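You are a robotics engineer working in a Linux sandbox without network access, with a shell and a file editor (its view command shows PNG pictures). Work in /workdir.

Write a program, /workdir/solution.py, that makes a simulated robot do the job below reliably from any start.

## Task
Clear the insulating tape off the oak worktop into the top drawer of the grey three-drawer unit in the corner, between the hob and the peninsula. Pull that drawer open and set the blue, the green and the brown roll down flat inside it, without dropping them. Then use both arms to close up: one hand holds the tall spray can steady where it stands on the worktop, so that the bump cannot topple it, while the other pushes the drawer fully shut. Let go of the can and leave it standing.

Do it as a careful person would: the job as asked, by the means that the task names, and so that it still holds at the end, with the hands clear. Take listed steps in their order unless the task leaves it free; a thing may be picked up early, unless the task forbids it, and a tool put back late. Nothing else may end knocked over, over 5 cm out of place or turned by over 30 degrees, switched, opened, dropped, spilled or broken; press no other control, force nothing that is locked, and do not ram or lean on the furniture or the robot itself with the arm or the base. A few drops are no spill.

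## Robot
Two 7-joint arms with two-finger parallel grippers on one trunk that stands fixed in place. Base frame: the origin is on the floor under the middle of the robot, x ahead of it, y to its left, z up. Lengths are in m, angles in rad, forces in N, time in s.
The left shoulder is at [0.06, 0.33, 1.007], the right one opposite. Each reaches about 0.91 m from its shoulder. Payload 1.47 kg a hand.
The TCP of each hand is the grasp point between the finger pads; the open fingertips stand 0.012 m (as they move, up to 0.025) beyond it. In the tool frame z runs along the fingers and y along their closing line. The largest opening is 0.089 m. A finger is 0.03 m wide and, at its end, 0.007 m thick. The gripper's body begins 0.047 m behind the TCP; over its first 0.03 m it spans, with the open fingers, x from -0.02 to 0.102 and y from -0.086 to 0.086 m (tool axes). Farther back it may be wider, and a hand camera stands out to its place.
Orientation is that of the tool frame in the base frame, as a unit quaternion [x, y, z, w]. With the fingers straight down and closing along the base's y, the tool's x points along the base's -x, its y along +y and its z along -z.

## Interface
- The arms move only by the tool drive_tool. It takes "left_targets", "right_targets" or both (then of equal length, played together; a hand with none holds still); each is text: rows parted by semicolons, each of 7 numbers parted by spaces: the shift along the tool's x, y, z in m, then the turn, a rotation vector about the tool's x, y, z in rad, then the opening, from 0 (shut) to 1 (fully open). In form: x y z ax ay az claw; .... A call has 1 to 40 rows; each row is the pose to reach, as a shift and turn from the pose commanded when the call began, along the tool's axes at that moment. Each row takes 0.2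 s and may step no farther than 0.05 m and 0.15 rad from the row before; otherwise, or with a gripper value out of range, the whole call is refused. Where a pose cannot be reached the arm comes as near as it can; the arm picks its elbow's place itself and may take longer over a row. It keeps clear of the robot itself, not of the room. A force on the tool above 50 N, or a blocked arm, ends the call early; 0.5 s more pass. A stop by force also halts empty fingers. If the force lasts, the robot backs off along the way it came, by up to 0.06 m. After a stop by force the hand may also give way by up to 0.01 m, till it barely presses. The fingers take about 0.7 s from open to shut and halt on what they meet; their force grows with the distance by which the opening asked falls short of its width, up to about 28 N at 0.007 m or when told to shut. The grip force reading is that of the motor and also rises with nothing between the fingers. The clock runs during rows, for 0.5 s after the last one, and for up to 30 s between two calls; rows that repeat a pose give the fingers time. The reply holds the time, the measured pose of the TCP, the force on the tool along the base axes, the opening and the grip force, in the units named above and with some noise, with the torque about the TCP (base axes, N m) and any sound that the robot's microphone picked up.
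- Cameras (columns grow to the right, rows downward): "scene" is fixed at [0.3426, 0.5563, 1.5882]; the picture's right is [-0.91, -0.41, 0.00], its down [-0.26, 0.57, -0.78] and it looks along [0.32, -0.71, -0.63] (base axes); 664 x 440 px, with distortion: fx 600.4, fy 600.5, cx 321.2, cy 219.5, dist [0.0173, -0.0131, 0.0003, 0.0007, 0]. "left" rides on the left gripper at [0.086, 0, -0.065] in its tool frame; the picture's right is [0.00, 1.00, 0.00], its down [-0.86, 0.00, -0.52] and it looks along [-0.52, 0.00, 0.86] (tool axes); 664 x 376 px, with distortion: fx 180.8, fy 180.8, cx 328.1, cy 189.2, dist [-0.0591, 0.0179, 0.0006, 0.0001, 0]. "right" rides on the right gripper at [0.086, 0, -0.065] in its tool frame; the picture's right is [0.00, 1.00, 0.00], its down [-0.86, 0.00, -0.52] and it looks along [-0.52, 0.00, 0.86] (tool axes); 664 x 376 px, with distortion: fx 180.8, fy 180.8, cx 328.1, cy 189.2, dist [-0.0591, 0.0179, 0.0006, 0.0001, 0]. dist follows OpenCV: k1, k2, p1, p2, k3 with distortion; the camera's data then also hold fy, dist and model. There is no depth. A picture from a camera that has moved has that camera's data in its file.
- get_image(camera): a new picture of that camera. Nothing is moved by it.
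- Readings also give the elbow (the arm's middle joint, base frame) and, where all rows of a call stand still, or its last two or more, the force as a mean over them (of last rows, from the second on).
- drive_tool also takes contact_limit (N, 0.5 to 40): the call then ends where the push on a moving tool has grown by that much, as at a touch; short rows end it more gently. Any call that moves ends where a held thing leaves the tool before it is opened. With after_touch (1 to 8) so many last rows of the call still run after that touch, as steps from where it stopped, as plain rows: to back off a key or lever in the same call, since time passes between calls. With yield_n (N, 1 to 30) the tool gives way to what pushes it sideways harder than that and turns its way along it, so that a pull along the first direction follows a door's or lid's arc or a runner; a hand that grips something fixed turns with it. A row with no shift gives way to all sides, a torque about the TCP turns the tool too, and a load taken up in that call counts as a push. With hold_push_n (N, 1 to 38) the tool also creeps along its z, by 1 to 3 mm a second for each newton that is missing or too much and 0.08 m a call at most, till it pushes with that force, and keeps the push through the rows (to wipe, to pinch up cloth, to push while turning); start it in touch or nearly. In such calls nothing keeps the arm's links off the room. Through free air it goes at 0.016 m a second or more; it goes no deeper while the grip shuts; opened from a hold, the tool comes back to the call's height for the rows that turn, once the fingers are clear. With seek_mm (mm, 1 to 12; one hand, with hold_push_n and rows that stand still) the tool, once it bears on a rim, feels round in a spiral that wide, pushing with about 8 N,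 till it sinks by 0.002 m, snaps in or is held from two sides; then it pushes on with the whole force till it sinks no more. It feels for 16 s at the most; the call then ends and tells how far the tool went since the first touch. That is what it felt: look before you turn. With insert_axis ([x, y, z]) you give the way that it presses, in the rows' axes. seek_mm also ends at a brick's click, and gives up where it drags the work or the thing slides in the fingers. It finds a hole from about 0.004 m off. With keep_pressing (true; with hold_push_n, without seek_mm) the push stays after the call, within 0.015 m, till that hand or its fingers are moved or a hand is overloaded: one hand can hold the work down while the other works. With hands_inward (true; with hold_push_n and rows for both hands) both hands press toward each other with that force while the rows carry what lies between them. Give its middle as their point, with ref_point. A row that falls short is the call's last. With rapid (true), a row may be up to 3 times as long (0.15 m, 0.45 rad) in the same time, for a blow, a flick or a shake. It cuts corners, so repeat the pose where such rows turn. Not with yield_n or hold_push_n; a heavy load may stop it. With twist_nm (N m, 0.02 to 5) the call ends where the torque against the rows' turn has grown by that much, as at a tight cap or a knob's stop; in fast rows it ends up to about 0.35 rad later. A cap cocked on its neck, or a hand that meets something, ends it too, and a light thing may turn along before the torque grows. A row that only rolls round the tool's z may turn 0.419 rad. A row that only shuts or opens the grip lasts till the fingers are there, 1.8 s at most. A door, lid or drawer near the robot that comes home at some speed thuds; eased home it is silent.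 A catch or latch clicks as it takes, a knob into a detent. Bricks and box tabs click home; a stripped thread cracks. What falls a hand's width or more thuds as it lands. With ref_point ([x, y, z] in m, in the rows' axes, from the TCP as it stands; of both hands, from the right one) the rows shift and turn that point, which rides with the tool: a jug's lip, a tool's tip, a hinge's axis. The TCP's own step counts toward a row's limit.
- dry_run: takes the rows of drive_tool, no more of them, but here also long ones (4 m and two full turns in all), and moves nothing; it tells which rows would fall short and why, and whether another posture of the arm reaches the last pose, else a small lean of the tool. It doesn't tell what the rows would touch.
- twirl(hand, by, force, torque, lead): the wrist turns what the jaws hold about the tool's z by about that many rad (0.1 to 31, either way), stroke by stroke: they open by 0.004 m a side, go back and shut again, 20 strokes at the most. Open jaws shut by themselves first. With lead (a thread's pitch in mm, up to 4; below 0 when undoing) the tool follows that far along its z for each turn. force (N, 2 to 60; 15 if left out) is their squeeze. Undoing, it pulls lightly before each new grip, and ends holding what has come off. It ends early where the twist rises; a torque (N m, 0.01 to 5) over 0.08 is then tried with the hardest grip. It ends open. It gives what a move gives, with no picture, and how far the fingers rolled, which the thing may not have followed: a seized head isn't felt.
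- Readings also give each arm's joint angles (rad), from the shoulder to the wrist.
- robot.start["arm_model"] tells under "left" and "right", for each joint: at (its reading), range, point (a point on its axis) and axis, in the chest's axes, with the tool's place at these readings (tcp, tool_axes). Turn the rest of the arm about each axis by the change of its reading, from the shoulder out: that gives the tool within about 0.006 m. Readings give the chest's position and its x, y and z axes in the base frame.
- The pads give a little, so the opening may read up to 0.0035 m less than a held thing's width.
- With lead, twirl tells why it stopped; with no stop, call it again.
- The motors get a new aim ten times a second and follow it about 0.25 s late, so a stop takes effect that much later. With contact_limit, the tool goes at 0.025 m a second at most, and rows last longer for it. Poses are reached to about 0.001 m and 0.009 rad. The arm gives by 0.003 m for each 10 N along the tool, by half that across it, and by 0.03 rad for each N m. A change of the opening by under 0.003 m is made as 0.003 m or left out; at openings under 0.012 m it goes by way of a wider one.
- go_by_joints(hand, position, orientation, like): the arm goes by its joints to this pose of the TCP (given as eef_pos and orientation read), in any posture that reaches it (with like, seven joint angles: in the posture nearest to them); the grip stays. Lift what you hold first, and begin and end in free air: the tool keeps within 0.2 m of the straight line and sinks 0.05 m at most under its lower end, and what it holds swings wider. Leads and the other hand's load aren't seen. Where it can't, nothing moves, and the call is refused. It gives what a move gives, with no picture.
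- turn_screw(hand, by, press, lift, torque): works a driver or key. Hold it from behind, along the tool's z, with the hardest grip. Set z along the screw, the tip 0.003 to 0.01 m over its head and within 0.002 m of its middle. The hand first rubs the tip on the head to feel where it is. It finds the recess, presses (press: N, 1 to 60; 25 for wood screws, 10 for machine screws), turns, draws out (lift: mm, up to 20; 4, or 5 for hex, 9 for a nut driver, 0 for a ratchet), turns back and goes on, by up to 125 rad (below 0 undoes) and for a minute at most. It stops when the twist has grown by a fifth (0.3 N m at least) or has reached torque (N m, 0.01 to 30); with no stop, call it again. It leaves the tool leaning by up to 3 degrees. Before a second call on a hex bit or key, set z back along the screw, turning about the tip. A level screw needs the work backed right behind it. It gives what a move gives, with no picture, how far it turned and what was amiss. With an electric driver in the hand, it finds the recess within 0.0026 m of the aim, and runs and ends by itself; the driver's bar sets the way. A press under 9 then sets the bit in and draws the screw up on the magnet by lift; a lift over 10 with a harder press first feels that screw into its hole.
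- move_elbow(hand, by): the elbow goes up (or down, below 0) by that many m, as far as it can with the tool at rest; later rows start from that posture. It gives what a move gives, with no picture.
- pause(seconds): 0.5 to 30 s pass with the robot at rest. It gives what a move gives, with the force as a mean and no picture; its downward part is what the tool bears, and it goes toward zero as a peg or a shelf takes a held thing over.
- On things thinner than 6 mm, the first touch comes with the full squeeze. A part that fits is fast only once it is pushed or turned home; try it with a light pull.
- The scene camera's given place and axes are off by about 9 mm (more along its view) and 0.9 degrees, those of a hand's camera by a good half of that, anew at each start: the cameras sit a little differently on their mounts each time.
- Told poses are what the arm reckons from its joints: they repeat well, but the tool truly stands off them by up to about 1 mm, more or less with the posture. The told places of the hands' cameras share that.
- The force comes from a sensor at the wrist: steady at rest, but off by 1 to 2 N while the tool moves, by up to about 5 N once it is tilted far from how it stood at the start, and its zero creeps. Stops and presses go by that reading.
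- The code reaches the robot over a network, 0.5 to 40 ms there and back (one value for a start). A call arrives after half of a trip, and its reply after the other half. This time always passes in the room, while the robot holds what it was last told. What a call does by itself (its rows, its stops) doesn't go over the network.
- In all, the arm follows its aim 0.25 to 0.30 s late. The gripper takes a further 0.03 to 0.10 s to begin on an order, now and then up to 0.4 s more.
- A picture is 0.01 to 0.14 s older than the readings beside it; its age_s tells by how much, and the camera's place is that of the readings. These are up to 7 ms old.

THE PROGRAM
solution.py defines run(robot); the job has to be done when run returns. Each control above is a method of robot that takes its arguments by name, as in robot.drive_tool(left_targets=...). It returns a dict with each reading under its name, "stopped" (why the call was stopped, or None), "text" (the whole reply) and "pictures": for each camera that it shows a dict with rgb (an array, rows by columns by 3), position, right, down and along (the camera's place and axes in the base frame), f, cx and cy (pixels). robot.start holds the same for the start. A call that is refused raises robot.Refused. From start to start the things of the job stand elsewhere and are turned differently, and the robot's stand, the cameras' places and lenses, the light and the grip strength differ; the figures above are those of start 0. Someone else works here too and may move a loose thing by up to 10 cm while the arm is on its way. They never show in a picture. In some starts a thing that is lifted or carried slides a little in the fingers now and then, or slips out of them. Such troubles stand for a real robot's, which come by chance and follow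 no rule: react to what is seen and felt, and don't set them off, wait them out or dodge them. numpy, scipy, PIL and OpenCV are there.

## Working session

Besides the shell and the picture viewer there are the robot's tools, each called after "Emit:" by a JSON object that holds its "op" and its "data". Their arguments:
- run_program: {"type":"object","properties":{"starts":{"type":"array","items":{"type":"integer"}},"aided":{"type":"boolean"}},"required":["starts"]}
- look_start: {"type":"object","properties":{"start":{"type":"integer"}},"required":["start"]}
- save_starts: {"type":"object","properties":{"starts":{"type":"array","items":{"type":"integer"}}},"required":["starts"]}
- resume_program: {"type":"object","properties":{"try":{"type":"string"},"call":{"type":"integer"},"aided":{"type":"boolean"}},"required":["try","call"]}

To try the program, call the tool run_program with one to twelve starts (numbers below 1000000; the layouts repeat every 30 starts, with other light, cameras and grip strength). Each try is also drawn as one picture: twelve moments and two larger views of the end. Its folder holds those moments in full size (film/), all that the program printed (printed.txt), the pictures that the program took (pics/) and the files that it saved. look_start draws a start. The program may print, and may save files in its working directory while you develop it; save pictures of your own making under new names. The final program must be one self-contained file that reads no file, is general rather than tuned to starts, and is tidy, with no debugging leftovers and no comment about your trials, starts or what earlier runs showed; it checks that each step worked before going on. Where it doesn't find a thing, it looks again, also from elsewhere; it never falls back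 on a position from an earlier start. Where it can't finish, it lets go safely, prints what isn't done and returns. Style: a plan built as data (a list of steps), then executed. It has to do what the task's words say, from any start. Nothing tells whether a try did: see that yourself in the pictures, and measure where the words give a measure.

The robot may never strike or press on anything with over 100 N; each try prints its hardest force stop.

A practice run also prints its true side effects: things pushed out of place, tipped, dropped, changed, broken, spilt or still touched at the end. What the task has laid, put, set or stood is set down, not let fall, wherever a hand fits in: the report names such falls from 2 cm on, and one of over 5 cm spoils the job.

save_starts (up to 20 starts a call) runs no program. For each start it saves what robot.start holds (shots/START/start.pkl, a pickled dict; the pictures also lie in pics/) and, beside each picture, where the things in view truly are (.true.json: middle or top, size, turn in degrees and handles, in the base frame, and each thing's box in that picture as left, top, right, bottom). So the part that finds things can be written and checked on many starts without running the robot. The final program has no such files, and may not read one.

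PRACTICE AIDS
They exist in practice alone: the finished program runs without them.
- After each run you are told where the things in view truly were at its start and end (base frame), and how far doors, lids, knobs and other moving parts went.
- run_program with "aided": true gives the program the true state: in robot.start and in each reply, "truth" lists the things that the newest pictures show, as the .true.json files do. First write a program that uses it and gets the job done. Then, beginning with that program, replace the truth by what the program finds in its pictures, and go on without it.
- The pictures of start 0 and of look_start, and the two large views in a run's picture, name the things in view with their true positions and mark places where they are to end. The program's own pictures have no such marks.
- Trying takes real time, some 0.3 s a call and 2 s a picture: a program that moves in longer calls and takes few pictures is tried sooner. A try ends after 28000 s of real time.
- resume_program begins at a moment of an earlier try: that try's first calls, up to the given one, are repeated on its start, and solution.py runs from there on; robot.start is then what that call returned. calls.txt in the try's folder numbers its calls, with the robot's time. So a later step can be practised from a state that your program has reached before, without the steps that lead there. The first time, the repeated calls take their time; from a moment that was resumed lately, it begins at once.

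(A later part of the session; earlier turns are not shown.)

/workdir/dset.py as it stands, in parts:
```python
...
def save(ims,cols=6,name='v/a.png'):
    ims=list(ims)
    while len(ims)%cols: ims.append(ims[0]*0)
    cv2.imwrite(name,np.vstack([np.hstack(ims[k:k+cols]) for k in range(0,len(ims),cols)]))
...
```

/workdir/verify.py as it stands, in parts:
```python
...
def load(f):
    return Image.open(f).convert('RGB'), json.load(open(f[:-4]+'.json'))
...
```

View /workdir/v/verify_025_0.png

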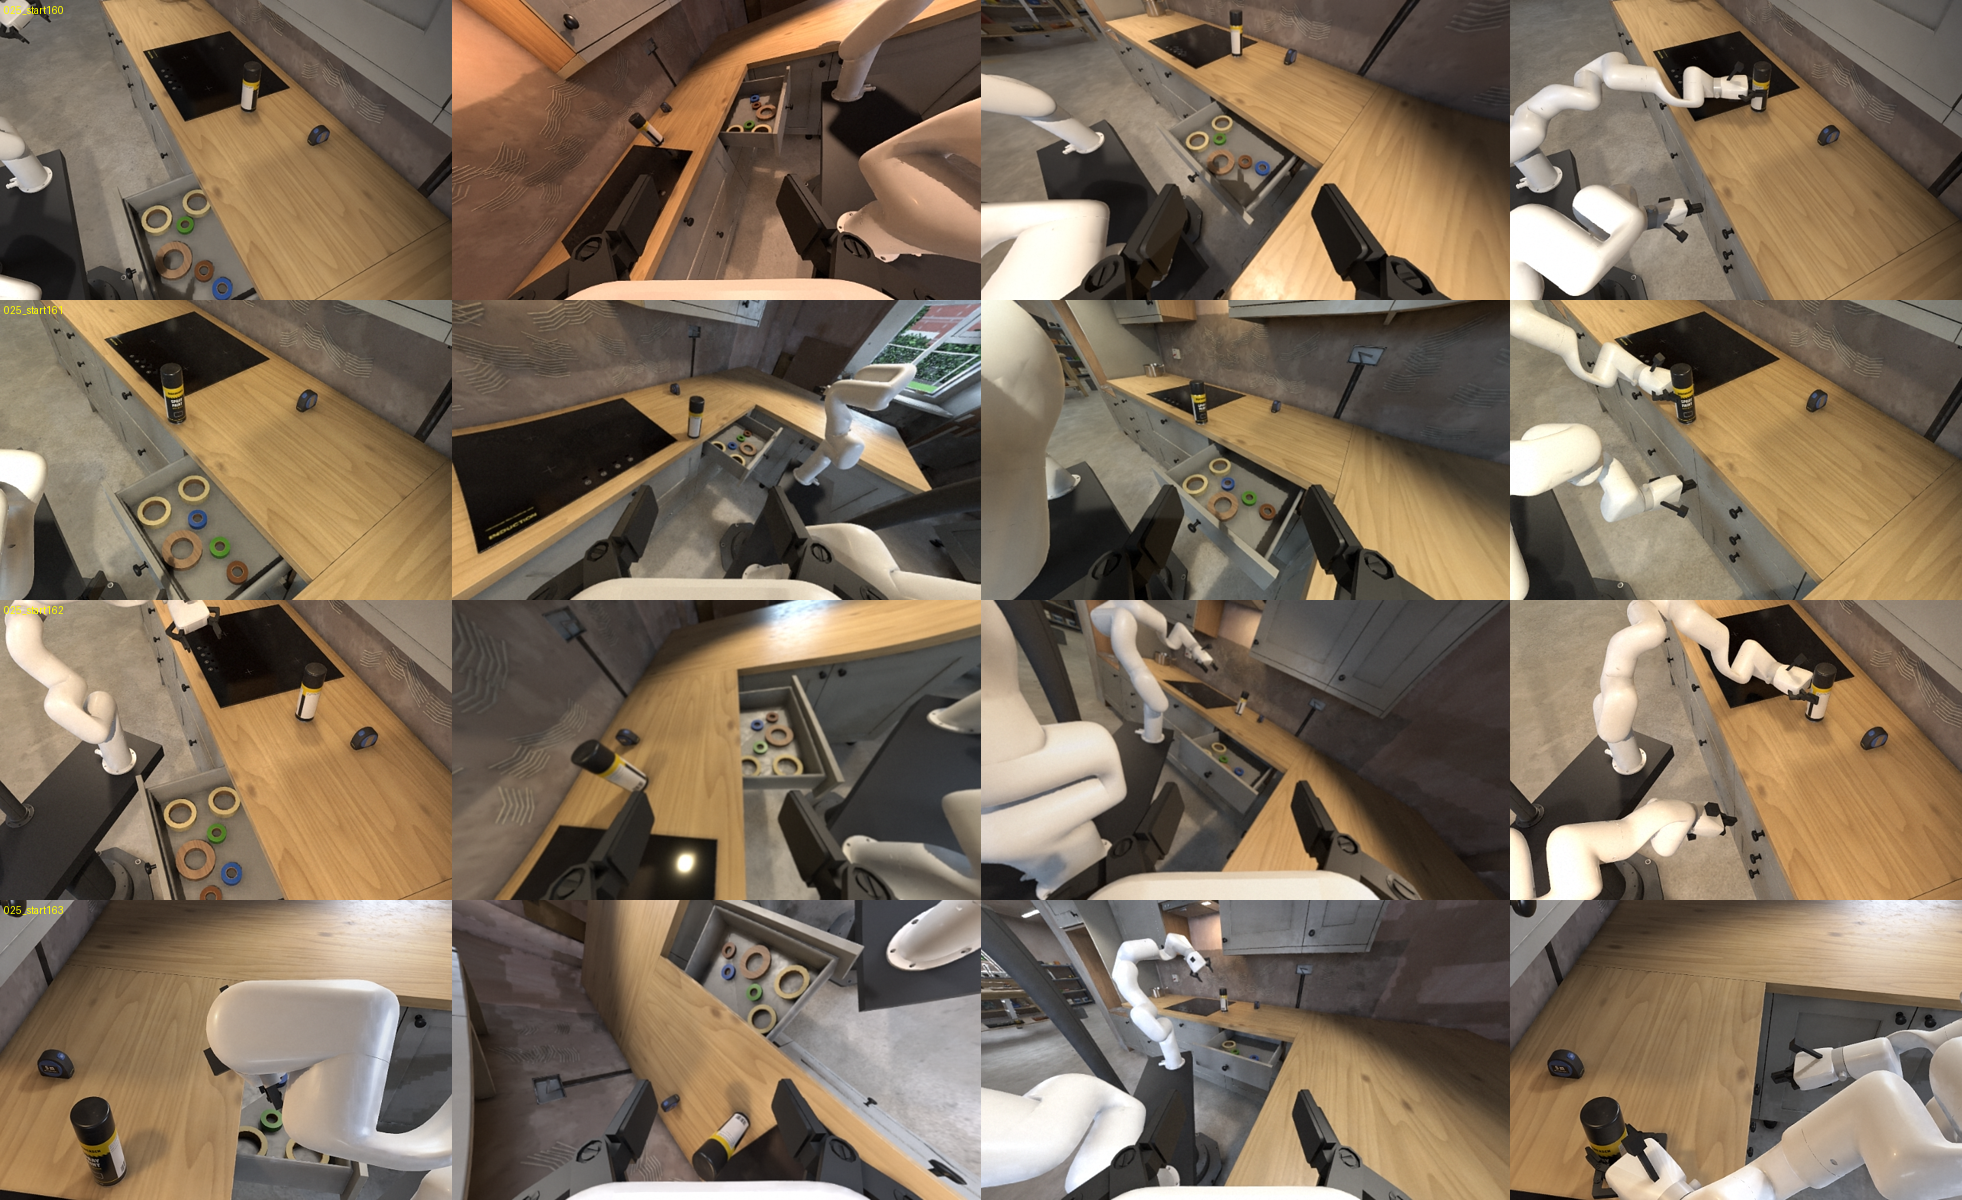

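View /workdir/v/verify_025_1.png

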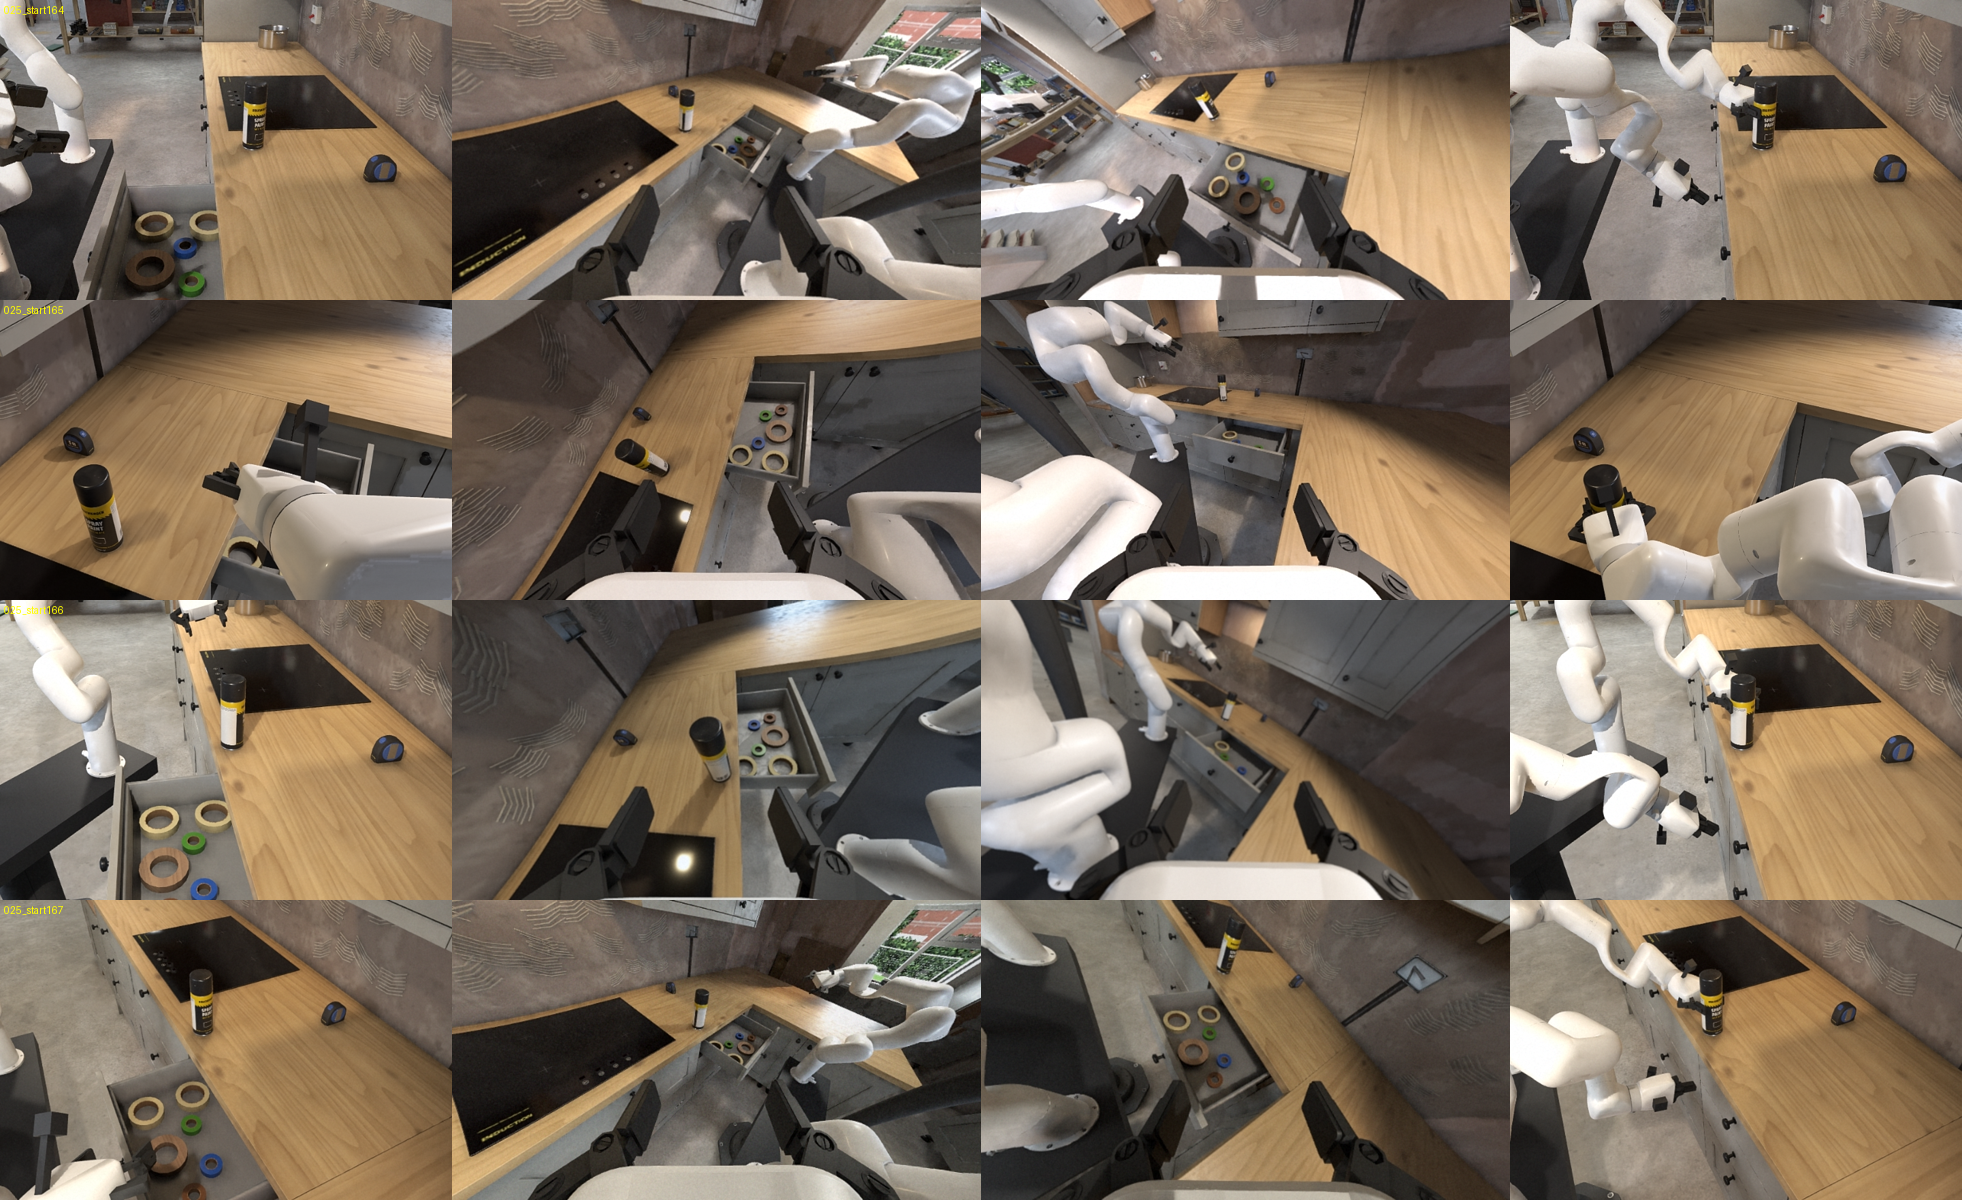

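View /workdir/v/verify_025_2.png

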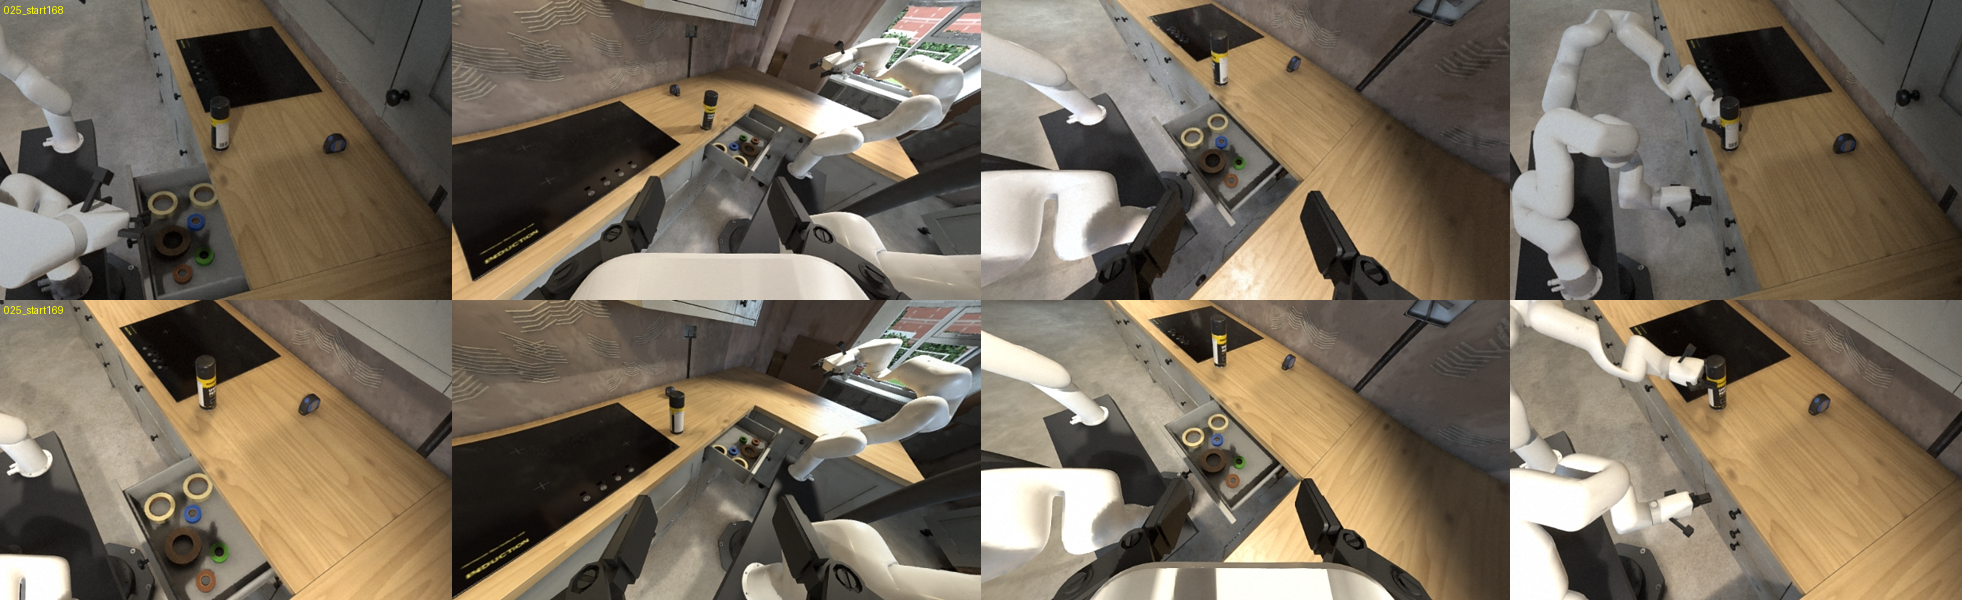

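View /workdir/v/verify_026_0.png

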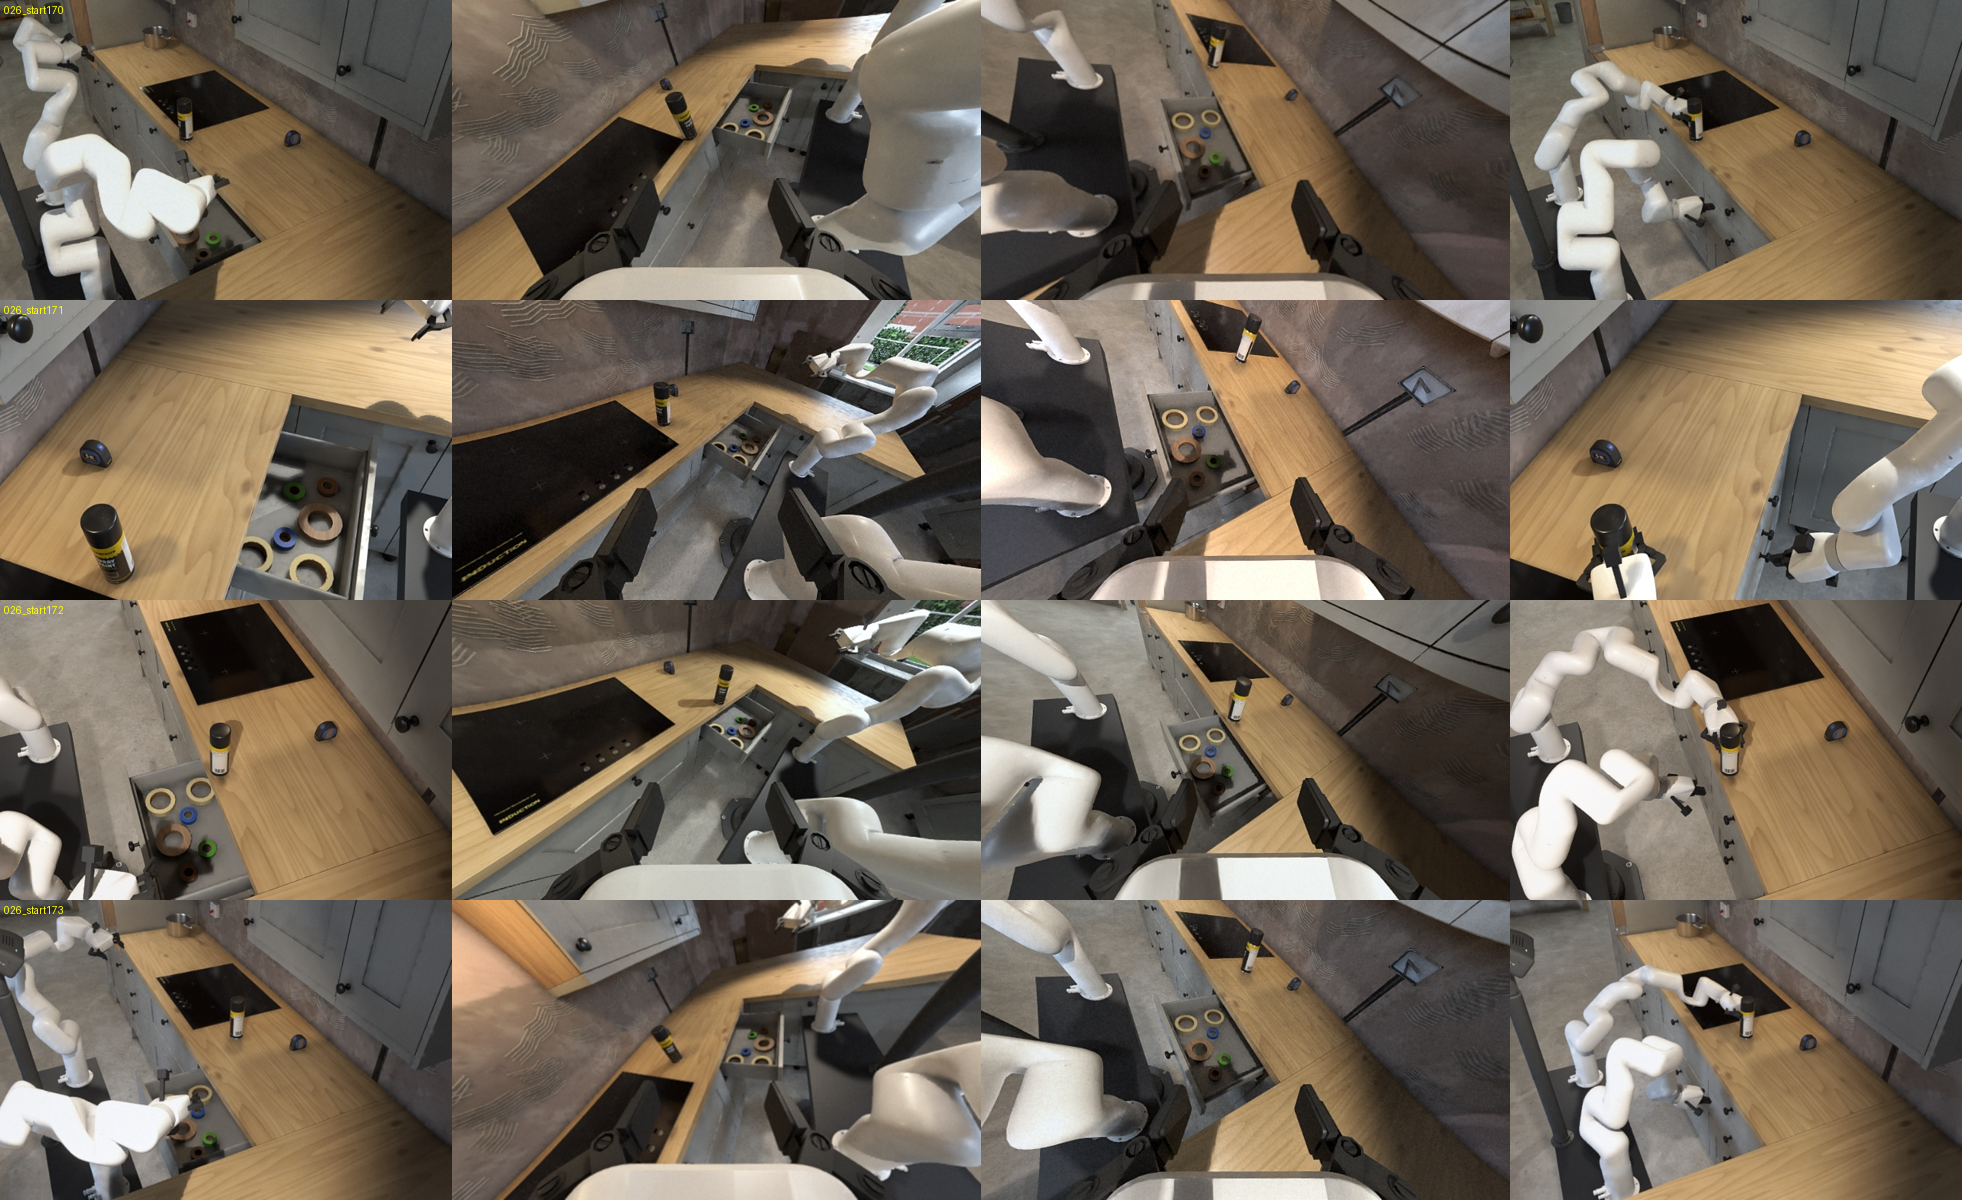

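View /workdir/v/verify_026_1.png

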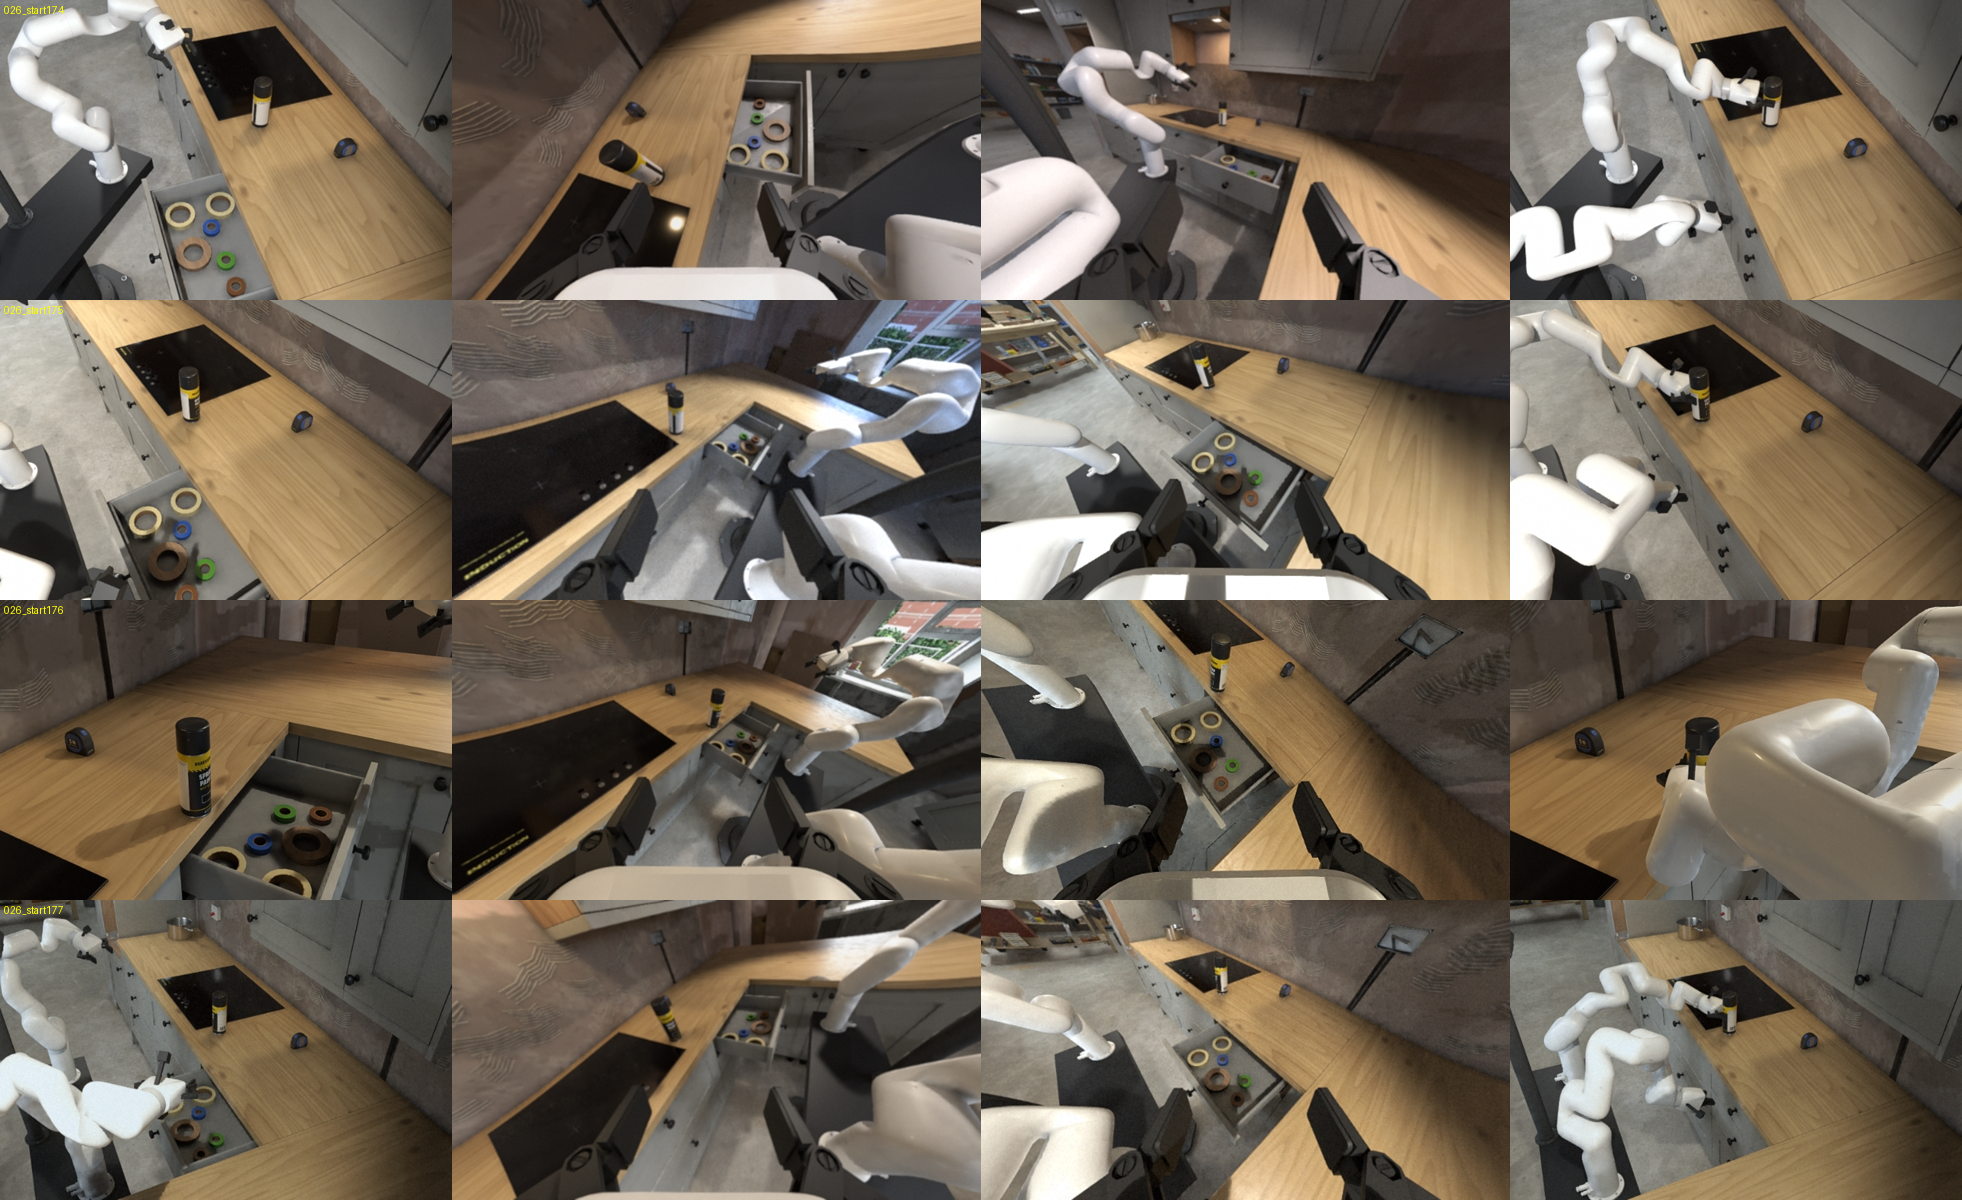

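View /workdir/v/verify_026_2.png

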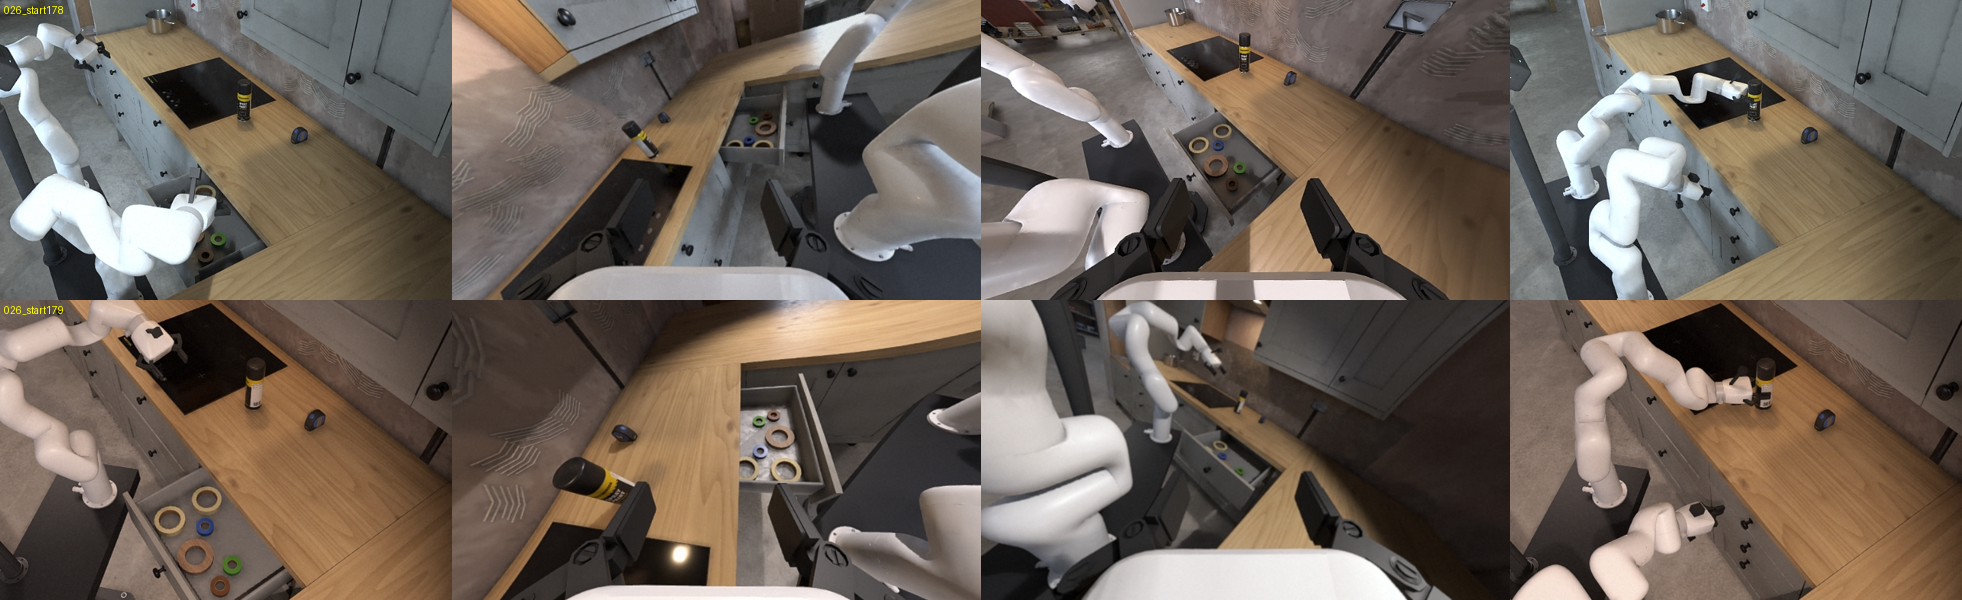

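View /workdir/runs/025_start160/film.png

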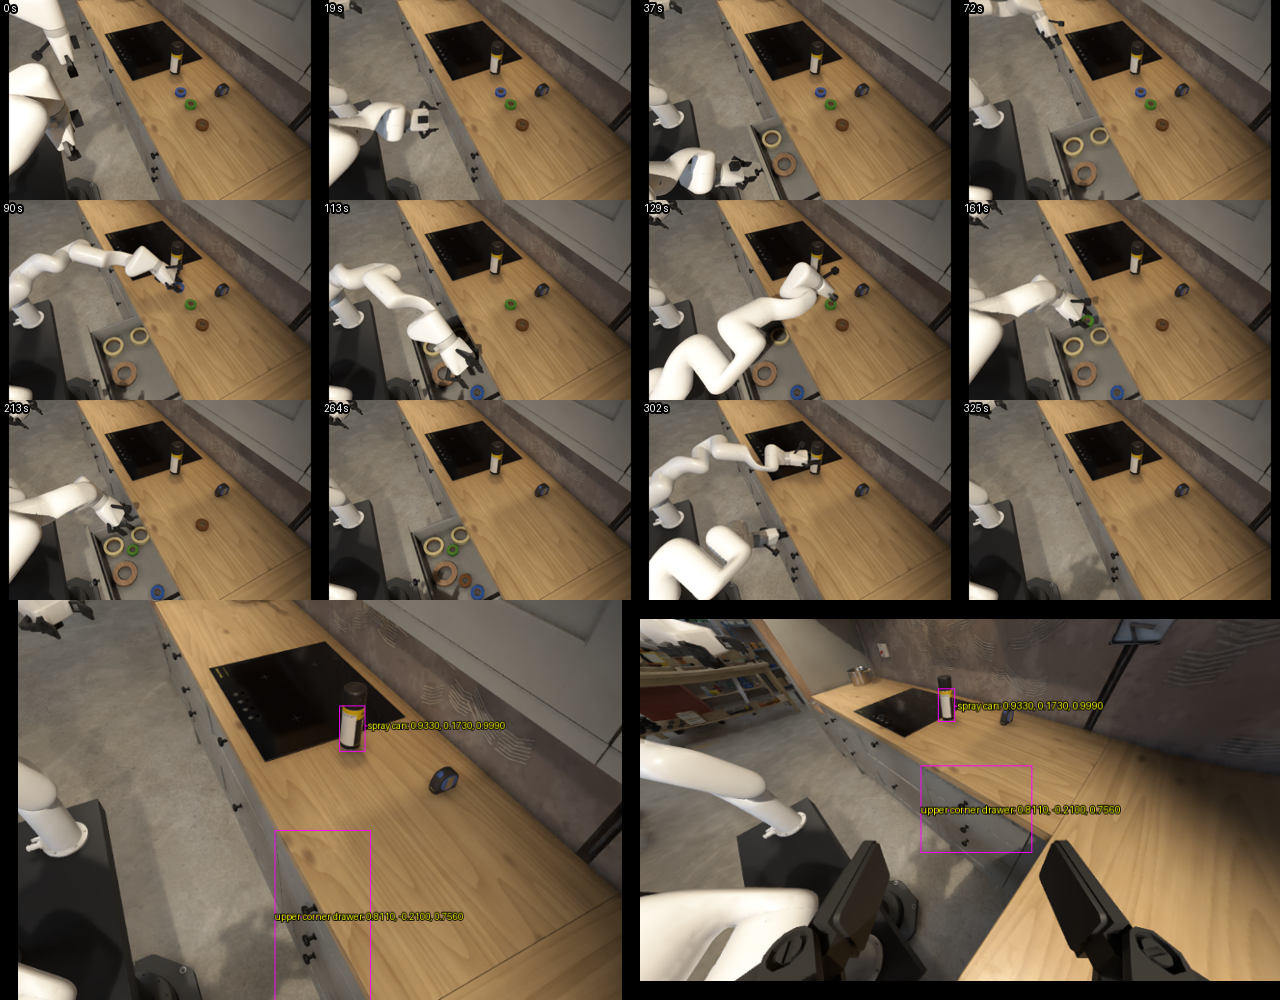

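View /workdir/runs/026_start172/film.png

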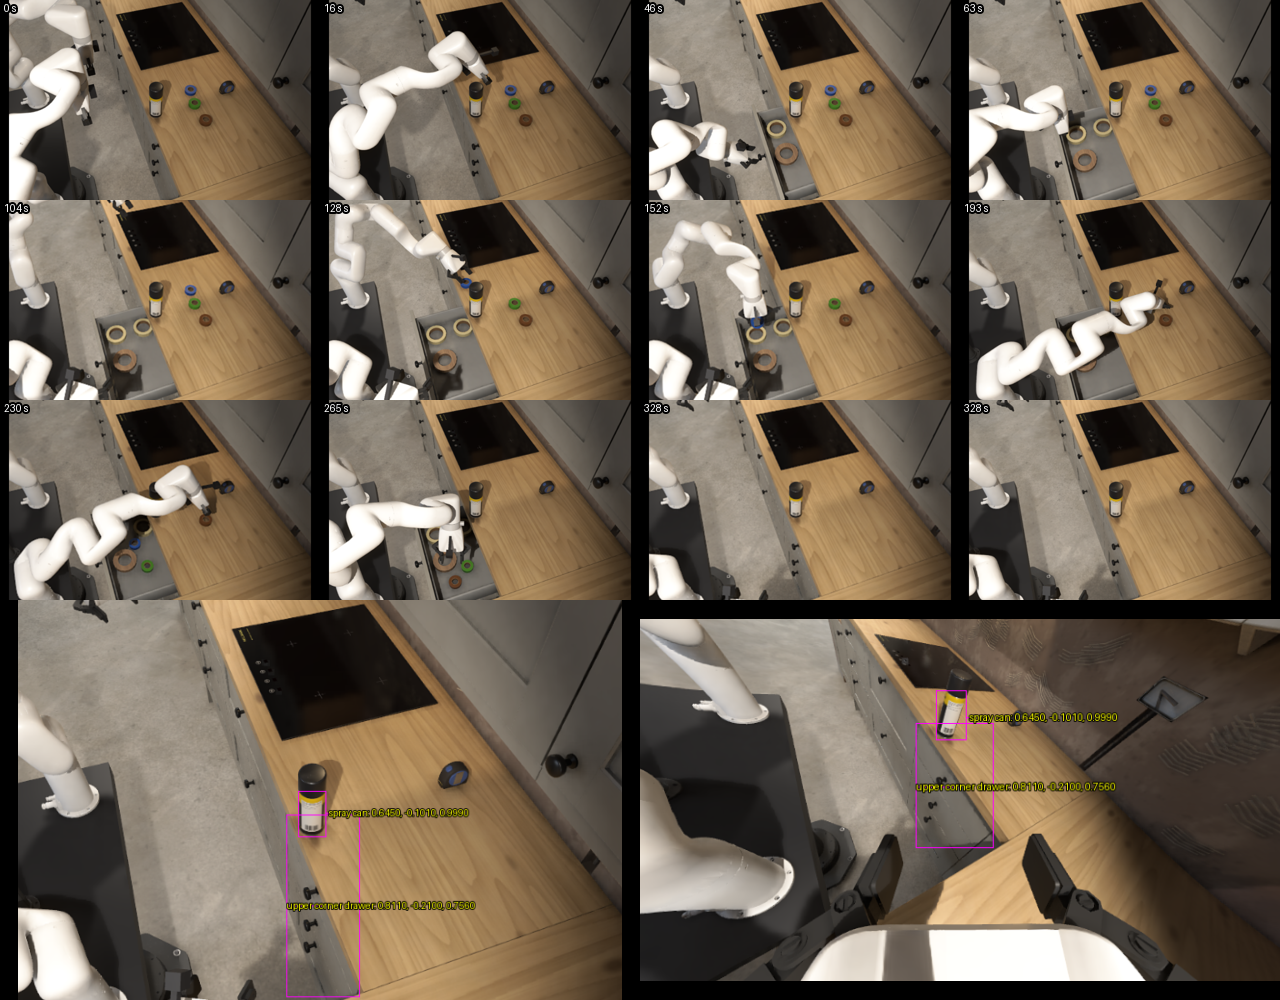

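```bash
cd /workdir && python - <<'EOF'
import glob,re,os
for d in sorted(glob.glob('runs/02[456]_start*')):
    s=''.join({'get_image':'i','drive_tool':'d','go_by_joints':'j'}.get(l.split()[-1],'?') for l in open(d+'/calls.txt'))
    s=s.replace('iii','L')
    s=re.sub('j+','J',s)
    full=len(re.findall('Ld{1,2}diddid{5}L',s))
    grips=len(re.findall('Ld{1,2}di',s))
    print(os.path.basename(d)[-3:],'complete carries',full,'|',s)
EOF
```

```text
150 complete carries 3 | LJLLJdLJdiddddddddLddJddddddLddJLLJdLddLddiddidddddLLddJdLddLddiddidddddLLddJdLddLddiddidddddLdJLLJdLdidididididididddJdddddLdddJddJL
151 complete carries 3 | LJdJdLdJdJdiddddddddLddJdJLLJdLddLddiddidddddLLddJdLddLddiddidddddLLddJdLddLddiddidddddLdJLLJdLdididididididididddJdddddLdddJddJL
152 complete carries 3 | LJdJdLdJdiddddddddLddJLLJLddLddiddidddddLLddJdLddLddiddidddddLLddJdLddLddiddidddddLdJLLJdLdidididididididddJdddddLdddJddJL
153 complete carries 3 | LJLJdiddddddddLddJdLLdJdLLdJdLddLddiddidddddLLddJdLddLddiddidddddLLddJdLddLddiddidddddLdJLLJdLdididididididididddJdddddLdddJddJL
154 complete carries 3 | LJdJLJdiddddddddLddJLLJdLddLddiddidddddLLddJdLddLddiddidddddLLddJdLdddLdJdLddLddiddidddddLdJLLJdLdidididididididdddJdddddLdddJddJL
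155 complete carries 3 | LJdLdJdiddddddddLddJddddddLddJLLJdLddLddiddidddddLLddJdLddLddiddidddddLLddJdLddLddiddidddddLdJLLJdLdididididididididddJdddddLdddJddJL
156 complete carries 3 | LJLJdJdiddddddddLddJLLJdLLJdLddLddiddidddddLLddJdLddLddiddidddddLLdJdLddLddiddidddddLdJLLJdLdidididididididddJdddddLdddJdddJL
157 complete carries 3 | LJLJdiddddddddLddJLLJdLddLddiddidddddLLddJdLddLddiddidddddLLddJdLddLddiddidddddLdJLLJdLdidididididididddJdddddLdddJddJL
158 complete carries 3 | LJLJdiddddddddLddJLLdJdLddLddiddidddddLLddJdLddLddiddidddddLLddJdLddLddiddidddddLdJLLJdLdididididididididddJdddddLdddJddJL
159 complete carries 3 | LJLJddJdiddddddddLddJLLJdLddLddiddidddddLLddJdLLdJdLddLddiddidddddLLddJLddLddiddidddddLdJLLJdLdidididididididddJdddddLdddJddJL
160 complete carries 2 | LJLJdiddddddddLddJddddddLddJLLJdLddLddiddidddddLLddJLddLddiddidddddiddidddddiddidddddiddidddddLLddJLddLddiddidddddLddJLLJdLdidididididididddJdddddLdddJddJL
161 complete carries 3 | LJLJdiddddddddLddJddddddLddJLLJdLddLddiddidddddLLddJdLddLddiddidddddLLddJLddLddiddidddddLddJLLJdLdididididididididddJdddddLdddJddJL
162 complete carries 3 | LJLJdiddddddddLddJLLJdLddLddiddidddddLLddJdLddLddiddidddddLLddJdLddLddiddidddddLdJLLJdLdididididididididddJdddddLdddJddJL
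163 complete carries 3 | LJdJLJdiddddddddLddJLLJdLddLddiddidddddLLddJdLddLddiddidddddLLddJdLddLddiddidddddLdJLLJdLdididididididididddJdddddLdddJddJL
164 complete carries 3 | LJLJdiddddddddLddJddddddLddJLLJdLddLddiddidddddLLddJdLddLdLdJdLddLddiddidddddLLddJdLddLddiddidddddLdJLLJdLdididididididididddJdddddLdddJddJL
165 complete carries 3 | LJLJdiddddddddLddJLLJdLddLddiddidddddLLddJdLddLddiddidddddLLddJLddLdLdJdLddLddiddidddddLdJLLJdLdididididididididddJdddddLdddJddJL
166 complete carries 3 | LJdJdLdJdiddddddddLddJLLJdLddLddiddidddddLLddJdLddLddiddidddddLLddJdLddLddiddidddddLdJLLJdLdidididididididddJdddddLdddJddJL
167 complete carries 3 | LJdLdJdiddddddddLddJddddddLddJLLJdLddLddiddidddddLLddJLddLddiddidddddLLddJLddLddiddidddddLdJLLJdLdididididididddJdddddLdddJddJL
168 complete carries 3 | LJdLdJdiddddddddLddJddddddLddJLLdJdLddLddiddidddddLLddJdLddLddiddidddddLLddJdLddLddiddidddddLdJLLJdLdidididididididddJdddddLdddJddJL
169 complete carries 3 | LJLJdiddddddddLddJddddddLddJLLJdLddLddiddidddddLLddJdLddLddiddidddddLLddJdLddLddiddidddddLdJLLJdLdidididididididddJdddddLdddJddJL
170 complete carries 3 | LJLJdiddddddddLddJddddddLddJLLJdLddLddiddidddddLLddJdLddLddiddidddddLLddJLddLddiddidddddLdJLLJdLdididididididddJdddddLdddJddJL
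171 complete carries 3 | LJdJLJdiddddddddLddJddddddLddJLLJdLddLddiddidddddLLddJLddLddiddidddddLLdJdLddLddiddidddddLdJLLJdLdididididididididddJdddddLdddJddJL
172 complete carries 4 | LJdLdJdiddddddddLddJddddddLddJLLJdLddLddiddidddddLddJdLddLddiddidddddLLddJdLddLddiddidddddLLddJdLddLddiddidddddLdJLLJdLdididididididididddJdddddLdddJddJL
173 complete carries 3 | LJLJdiddddddddLddJddddddLddJLLJdJdLddLddiddidddddLLddJdLddLddiddidddddLLddJdLddLddiddidddddLdJLLJdLdididididididididddJdddddLdddJddJL
174 complete carries 3 | LJLJddJdiddddddddLddJLLJdLddLddiddidddddLLddJdLddLdLdJdLddLddiddidddddLLddJLddLddiddidddddLddJLLJLdididididididididddJdddddLddJddJL
175 complete carries 3 | LJLJdiddddddddLddJddddddLddJLJdLLdJdLddLddiddidddddLLddJdLddLddiddidddddLLddJdLddLddiddidddddLdJLLJdLdididididididididddJdddddLdddJddJL
176 complete carries 3 | LJdLdJdiddddddddLddJddddddLddJLLJdLddLddiddidddddLLddJdLddLddiddidddddLLddJdLddLddiddidddddLdJLLJdLdididididididididddJddddLdddJddJL
177 complete carries 3 | LJLJdiddddddddLddJddddddLddJLJLLJdLddLdLJdLddLddiddidddddLLddJLddLddiddidddddLLddJLddLddiddidddddLdJLLJdLdididididididididddJdddddLdddJddJL
178 complete carries 3 | LJLJdiddddddddLddJddddddLddJLLJdLddLddiddidddddLLddJdLddLddiddidddddLLddJLddLddiddidddddLdJLLJdLdididididididididddJdddddLdddJddJL
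179 complete carries 3 | LJLJdiddddddddLddJLLJdLddLddiddidddddLLddJdLddLddiddidddddLLddJdLddLddiddidddddLdJLLJdLdididididididididddJdddddLdddJddJL
```

```bash
cd /workdir && sed -n 66,125p runs/025_start160/calls.txt | awk '{printf "%s:%s:%s  ", $1,$2,substr($4,1,1)} END{print ""}'; ls runs/025_start160/pics/*.png | xargs -n1 basename | tr '\n' ' '
```

```text
66:105.7:d  67:108.0:d  68:109.0:d  69:110.3:d  70:113.2:d  71:113.3:g  72:113.3:g  73:113.4:g  74:113.7:g  75:113.7:g  76:113.8:g  77:115.8:d  78:116.7:d  79:118.8:g  80:120.0:g  81:122.5:g  82:127.0:g  83:129.1:g  84:129.1:g  85:129.1:g  86:129.2:g  87:130.3:d  88:134.9:d  89:134.9:g  90:135.0:g  91:135.0:g  92:137.0:d  93:139.6:d  94:139.6:g  95:141.9:d  96:145.1:d  97:145.1:g  98:153.3:d  99:154.4:d  100:155.2:d  101:158.3:d  102:160.0:d  103:160.1:g  104:161.4:d  105:162.6:d  106:162.6:g  107:170.8:d  108:172.0:d  109:172.8:d  110:175.7:d  111:177.5:d  112:177.6:g  113:178.7:d  114:179.7:d  115:179.7:g  116:187.8:d  117:189.0:d  118:189.8:d  119:192.8:d  120:194.9:d  121:194.9:g  122:196.3:d  123:197.6:d  124:197.7:g  125:205.8:d  
000_left.png 000_right.png 000_scene.png 001_left.png 002_right.png 003_scene.png 008_left.png 009_right.png 010_scene.png 016_right.png 028_left.png 029_right.png 030_scene.png 043_left.png 044_right.png 045_scene.png 049_left.png 050_right.png 051_scene.png 052_left.png 053_right.png 054_scene.png 060_left.png 061_right.png 062_scene.png 066_left.png 067_right.png 068_scene.png 072_left.png 076_left.png 084_left.png 085_right.png 086_scene.png 087_left.png 088_right.png 089_scene.png 099_left.png 100_right.png 101_scene.png 104_left.png 105_right.png 106_scene.png 109_right.png 113_right.png 120_right.png 124_right.png 131_right.png 134_right.png 141_right.png 144_right.png 151_left.png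 152_right.png 153_scene.png 154_left.png 155_right.png 156_scene.png 161_left.png 162_right.png 163_scene.png 166_left.png 167_right.png 168_scene.png 171_right.png 174_right.png 181_left.png 182_right.png 183_scene.png 188_left.png 189_right.png 190_scene.png 191_left.png 192_right.png 193_scene.png 197_left.png 198_right.png 199_scene.png 201_left.png 203_left.png 205_left.png 207_left.png 209_left.png 211_left.png 213_left.png 228_left.png 229_right.png 230_scene.png 243_left.png 244_right.png 245_scene.png 
```

```bash
cd /workdir && sed -n 125,136p runs/025_start160/calls.txt | awk '{printf "%s:%s:%s  ", $1,$2,substr($4,1,1)} END{print ""}'; python - <<'EOF'
from PIL import Image, ImageDraw
import json, numpy as np
fs=['106_scene','109_right','113_right','124_right','134_right','144_right','152_right','153_scene','101_scene']
out=Image.new('RGB',(664*3,440*3))
for k,f in enumerate(fs):
    im=Image.open(f'runs/025_start160/pics/{f}.png').convert('RGB'); c=json.load(open(f'runs/025_start160/pics/{f}.json'))
    ImageDraw.Draw(im).text((4,4),f,fill=(255,255,0)); out.paste(im,(664*(k%3),440*(k//3)))
    if 'right' in f:
        r,d,a=map(np.array,(c['right'],c['down'],c['along']))
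        x=-0.86*d-0.52*a; z=-0.52*d+0.86*a
        print(f,'tcp',np.round(np.array(c['position'])-0.086*x+0.065*z,3),'z',np.round(z,2),'y',np.round(r,2))
out.save('v/s160.png')
EOF
```

```text
125:205.8:d  126:207.7:d  127:208.7:d  128:209.8:d  129:212.8:d  130:212.8:g  131:212.8:g  132:212.9:g  133:213.2:g  134:213.2:g  135:213.3:g  136:217.6:d  
109_right tcp [ 0.864 -0.101  0.974] z [ 0.61  0.12 -0.79] y [ 0.19 -0.98 -0.  ]
113_right tcp [ 0.547 -0.128  0.974] z [ 0.57 -0.26 -0.79] y [-0.41 -0.91  0.  ]
124_right tcp [ 0.533 -0.113  0.975] z [ 0.52 -0.34 -0.79] y [-0.54 -0.84 -0.  ]
134_right tcp [ 0.523 -0.093  0.974] z [ 0.46 -0.42 -0.79] y [-0.67 -0.74  0.  ]
144_right tcp [ 0.512 -0.113  0.974] z [ 0.46 -0.42 -0.79] y [-0.66 -0.75  0.01]
152_right tcp [ 0.512 -0.113  0.974] z [ 0.46 -0.42 -0.79] y [-0.66 -0.75  0.  ]
```

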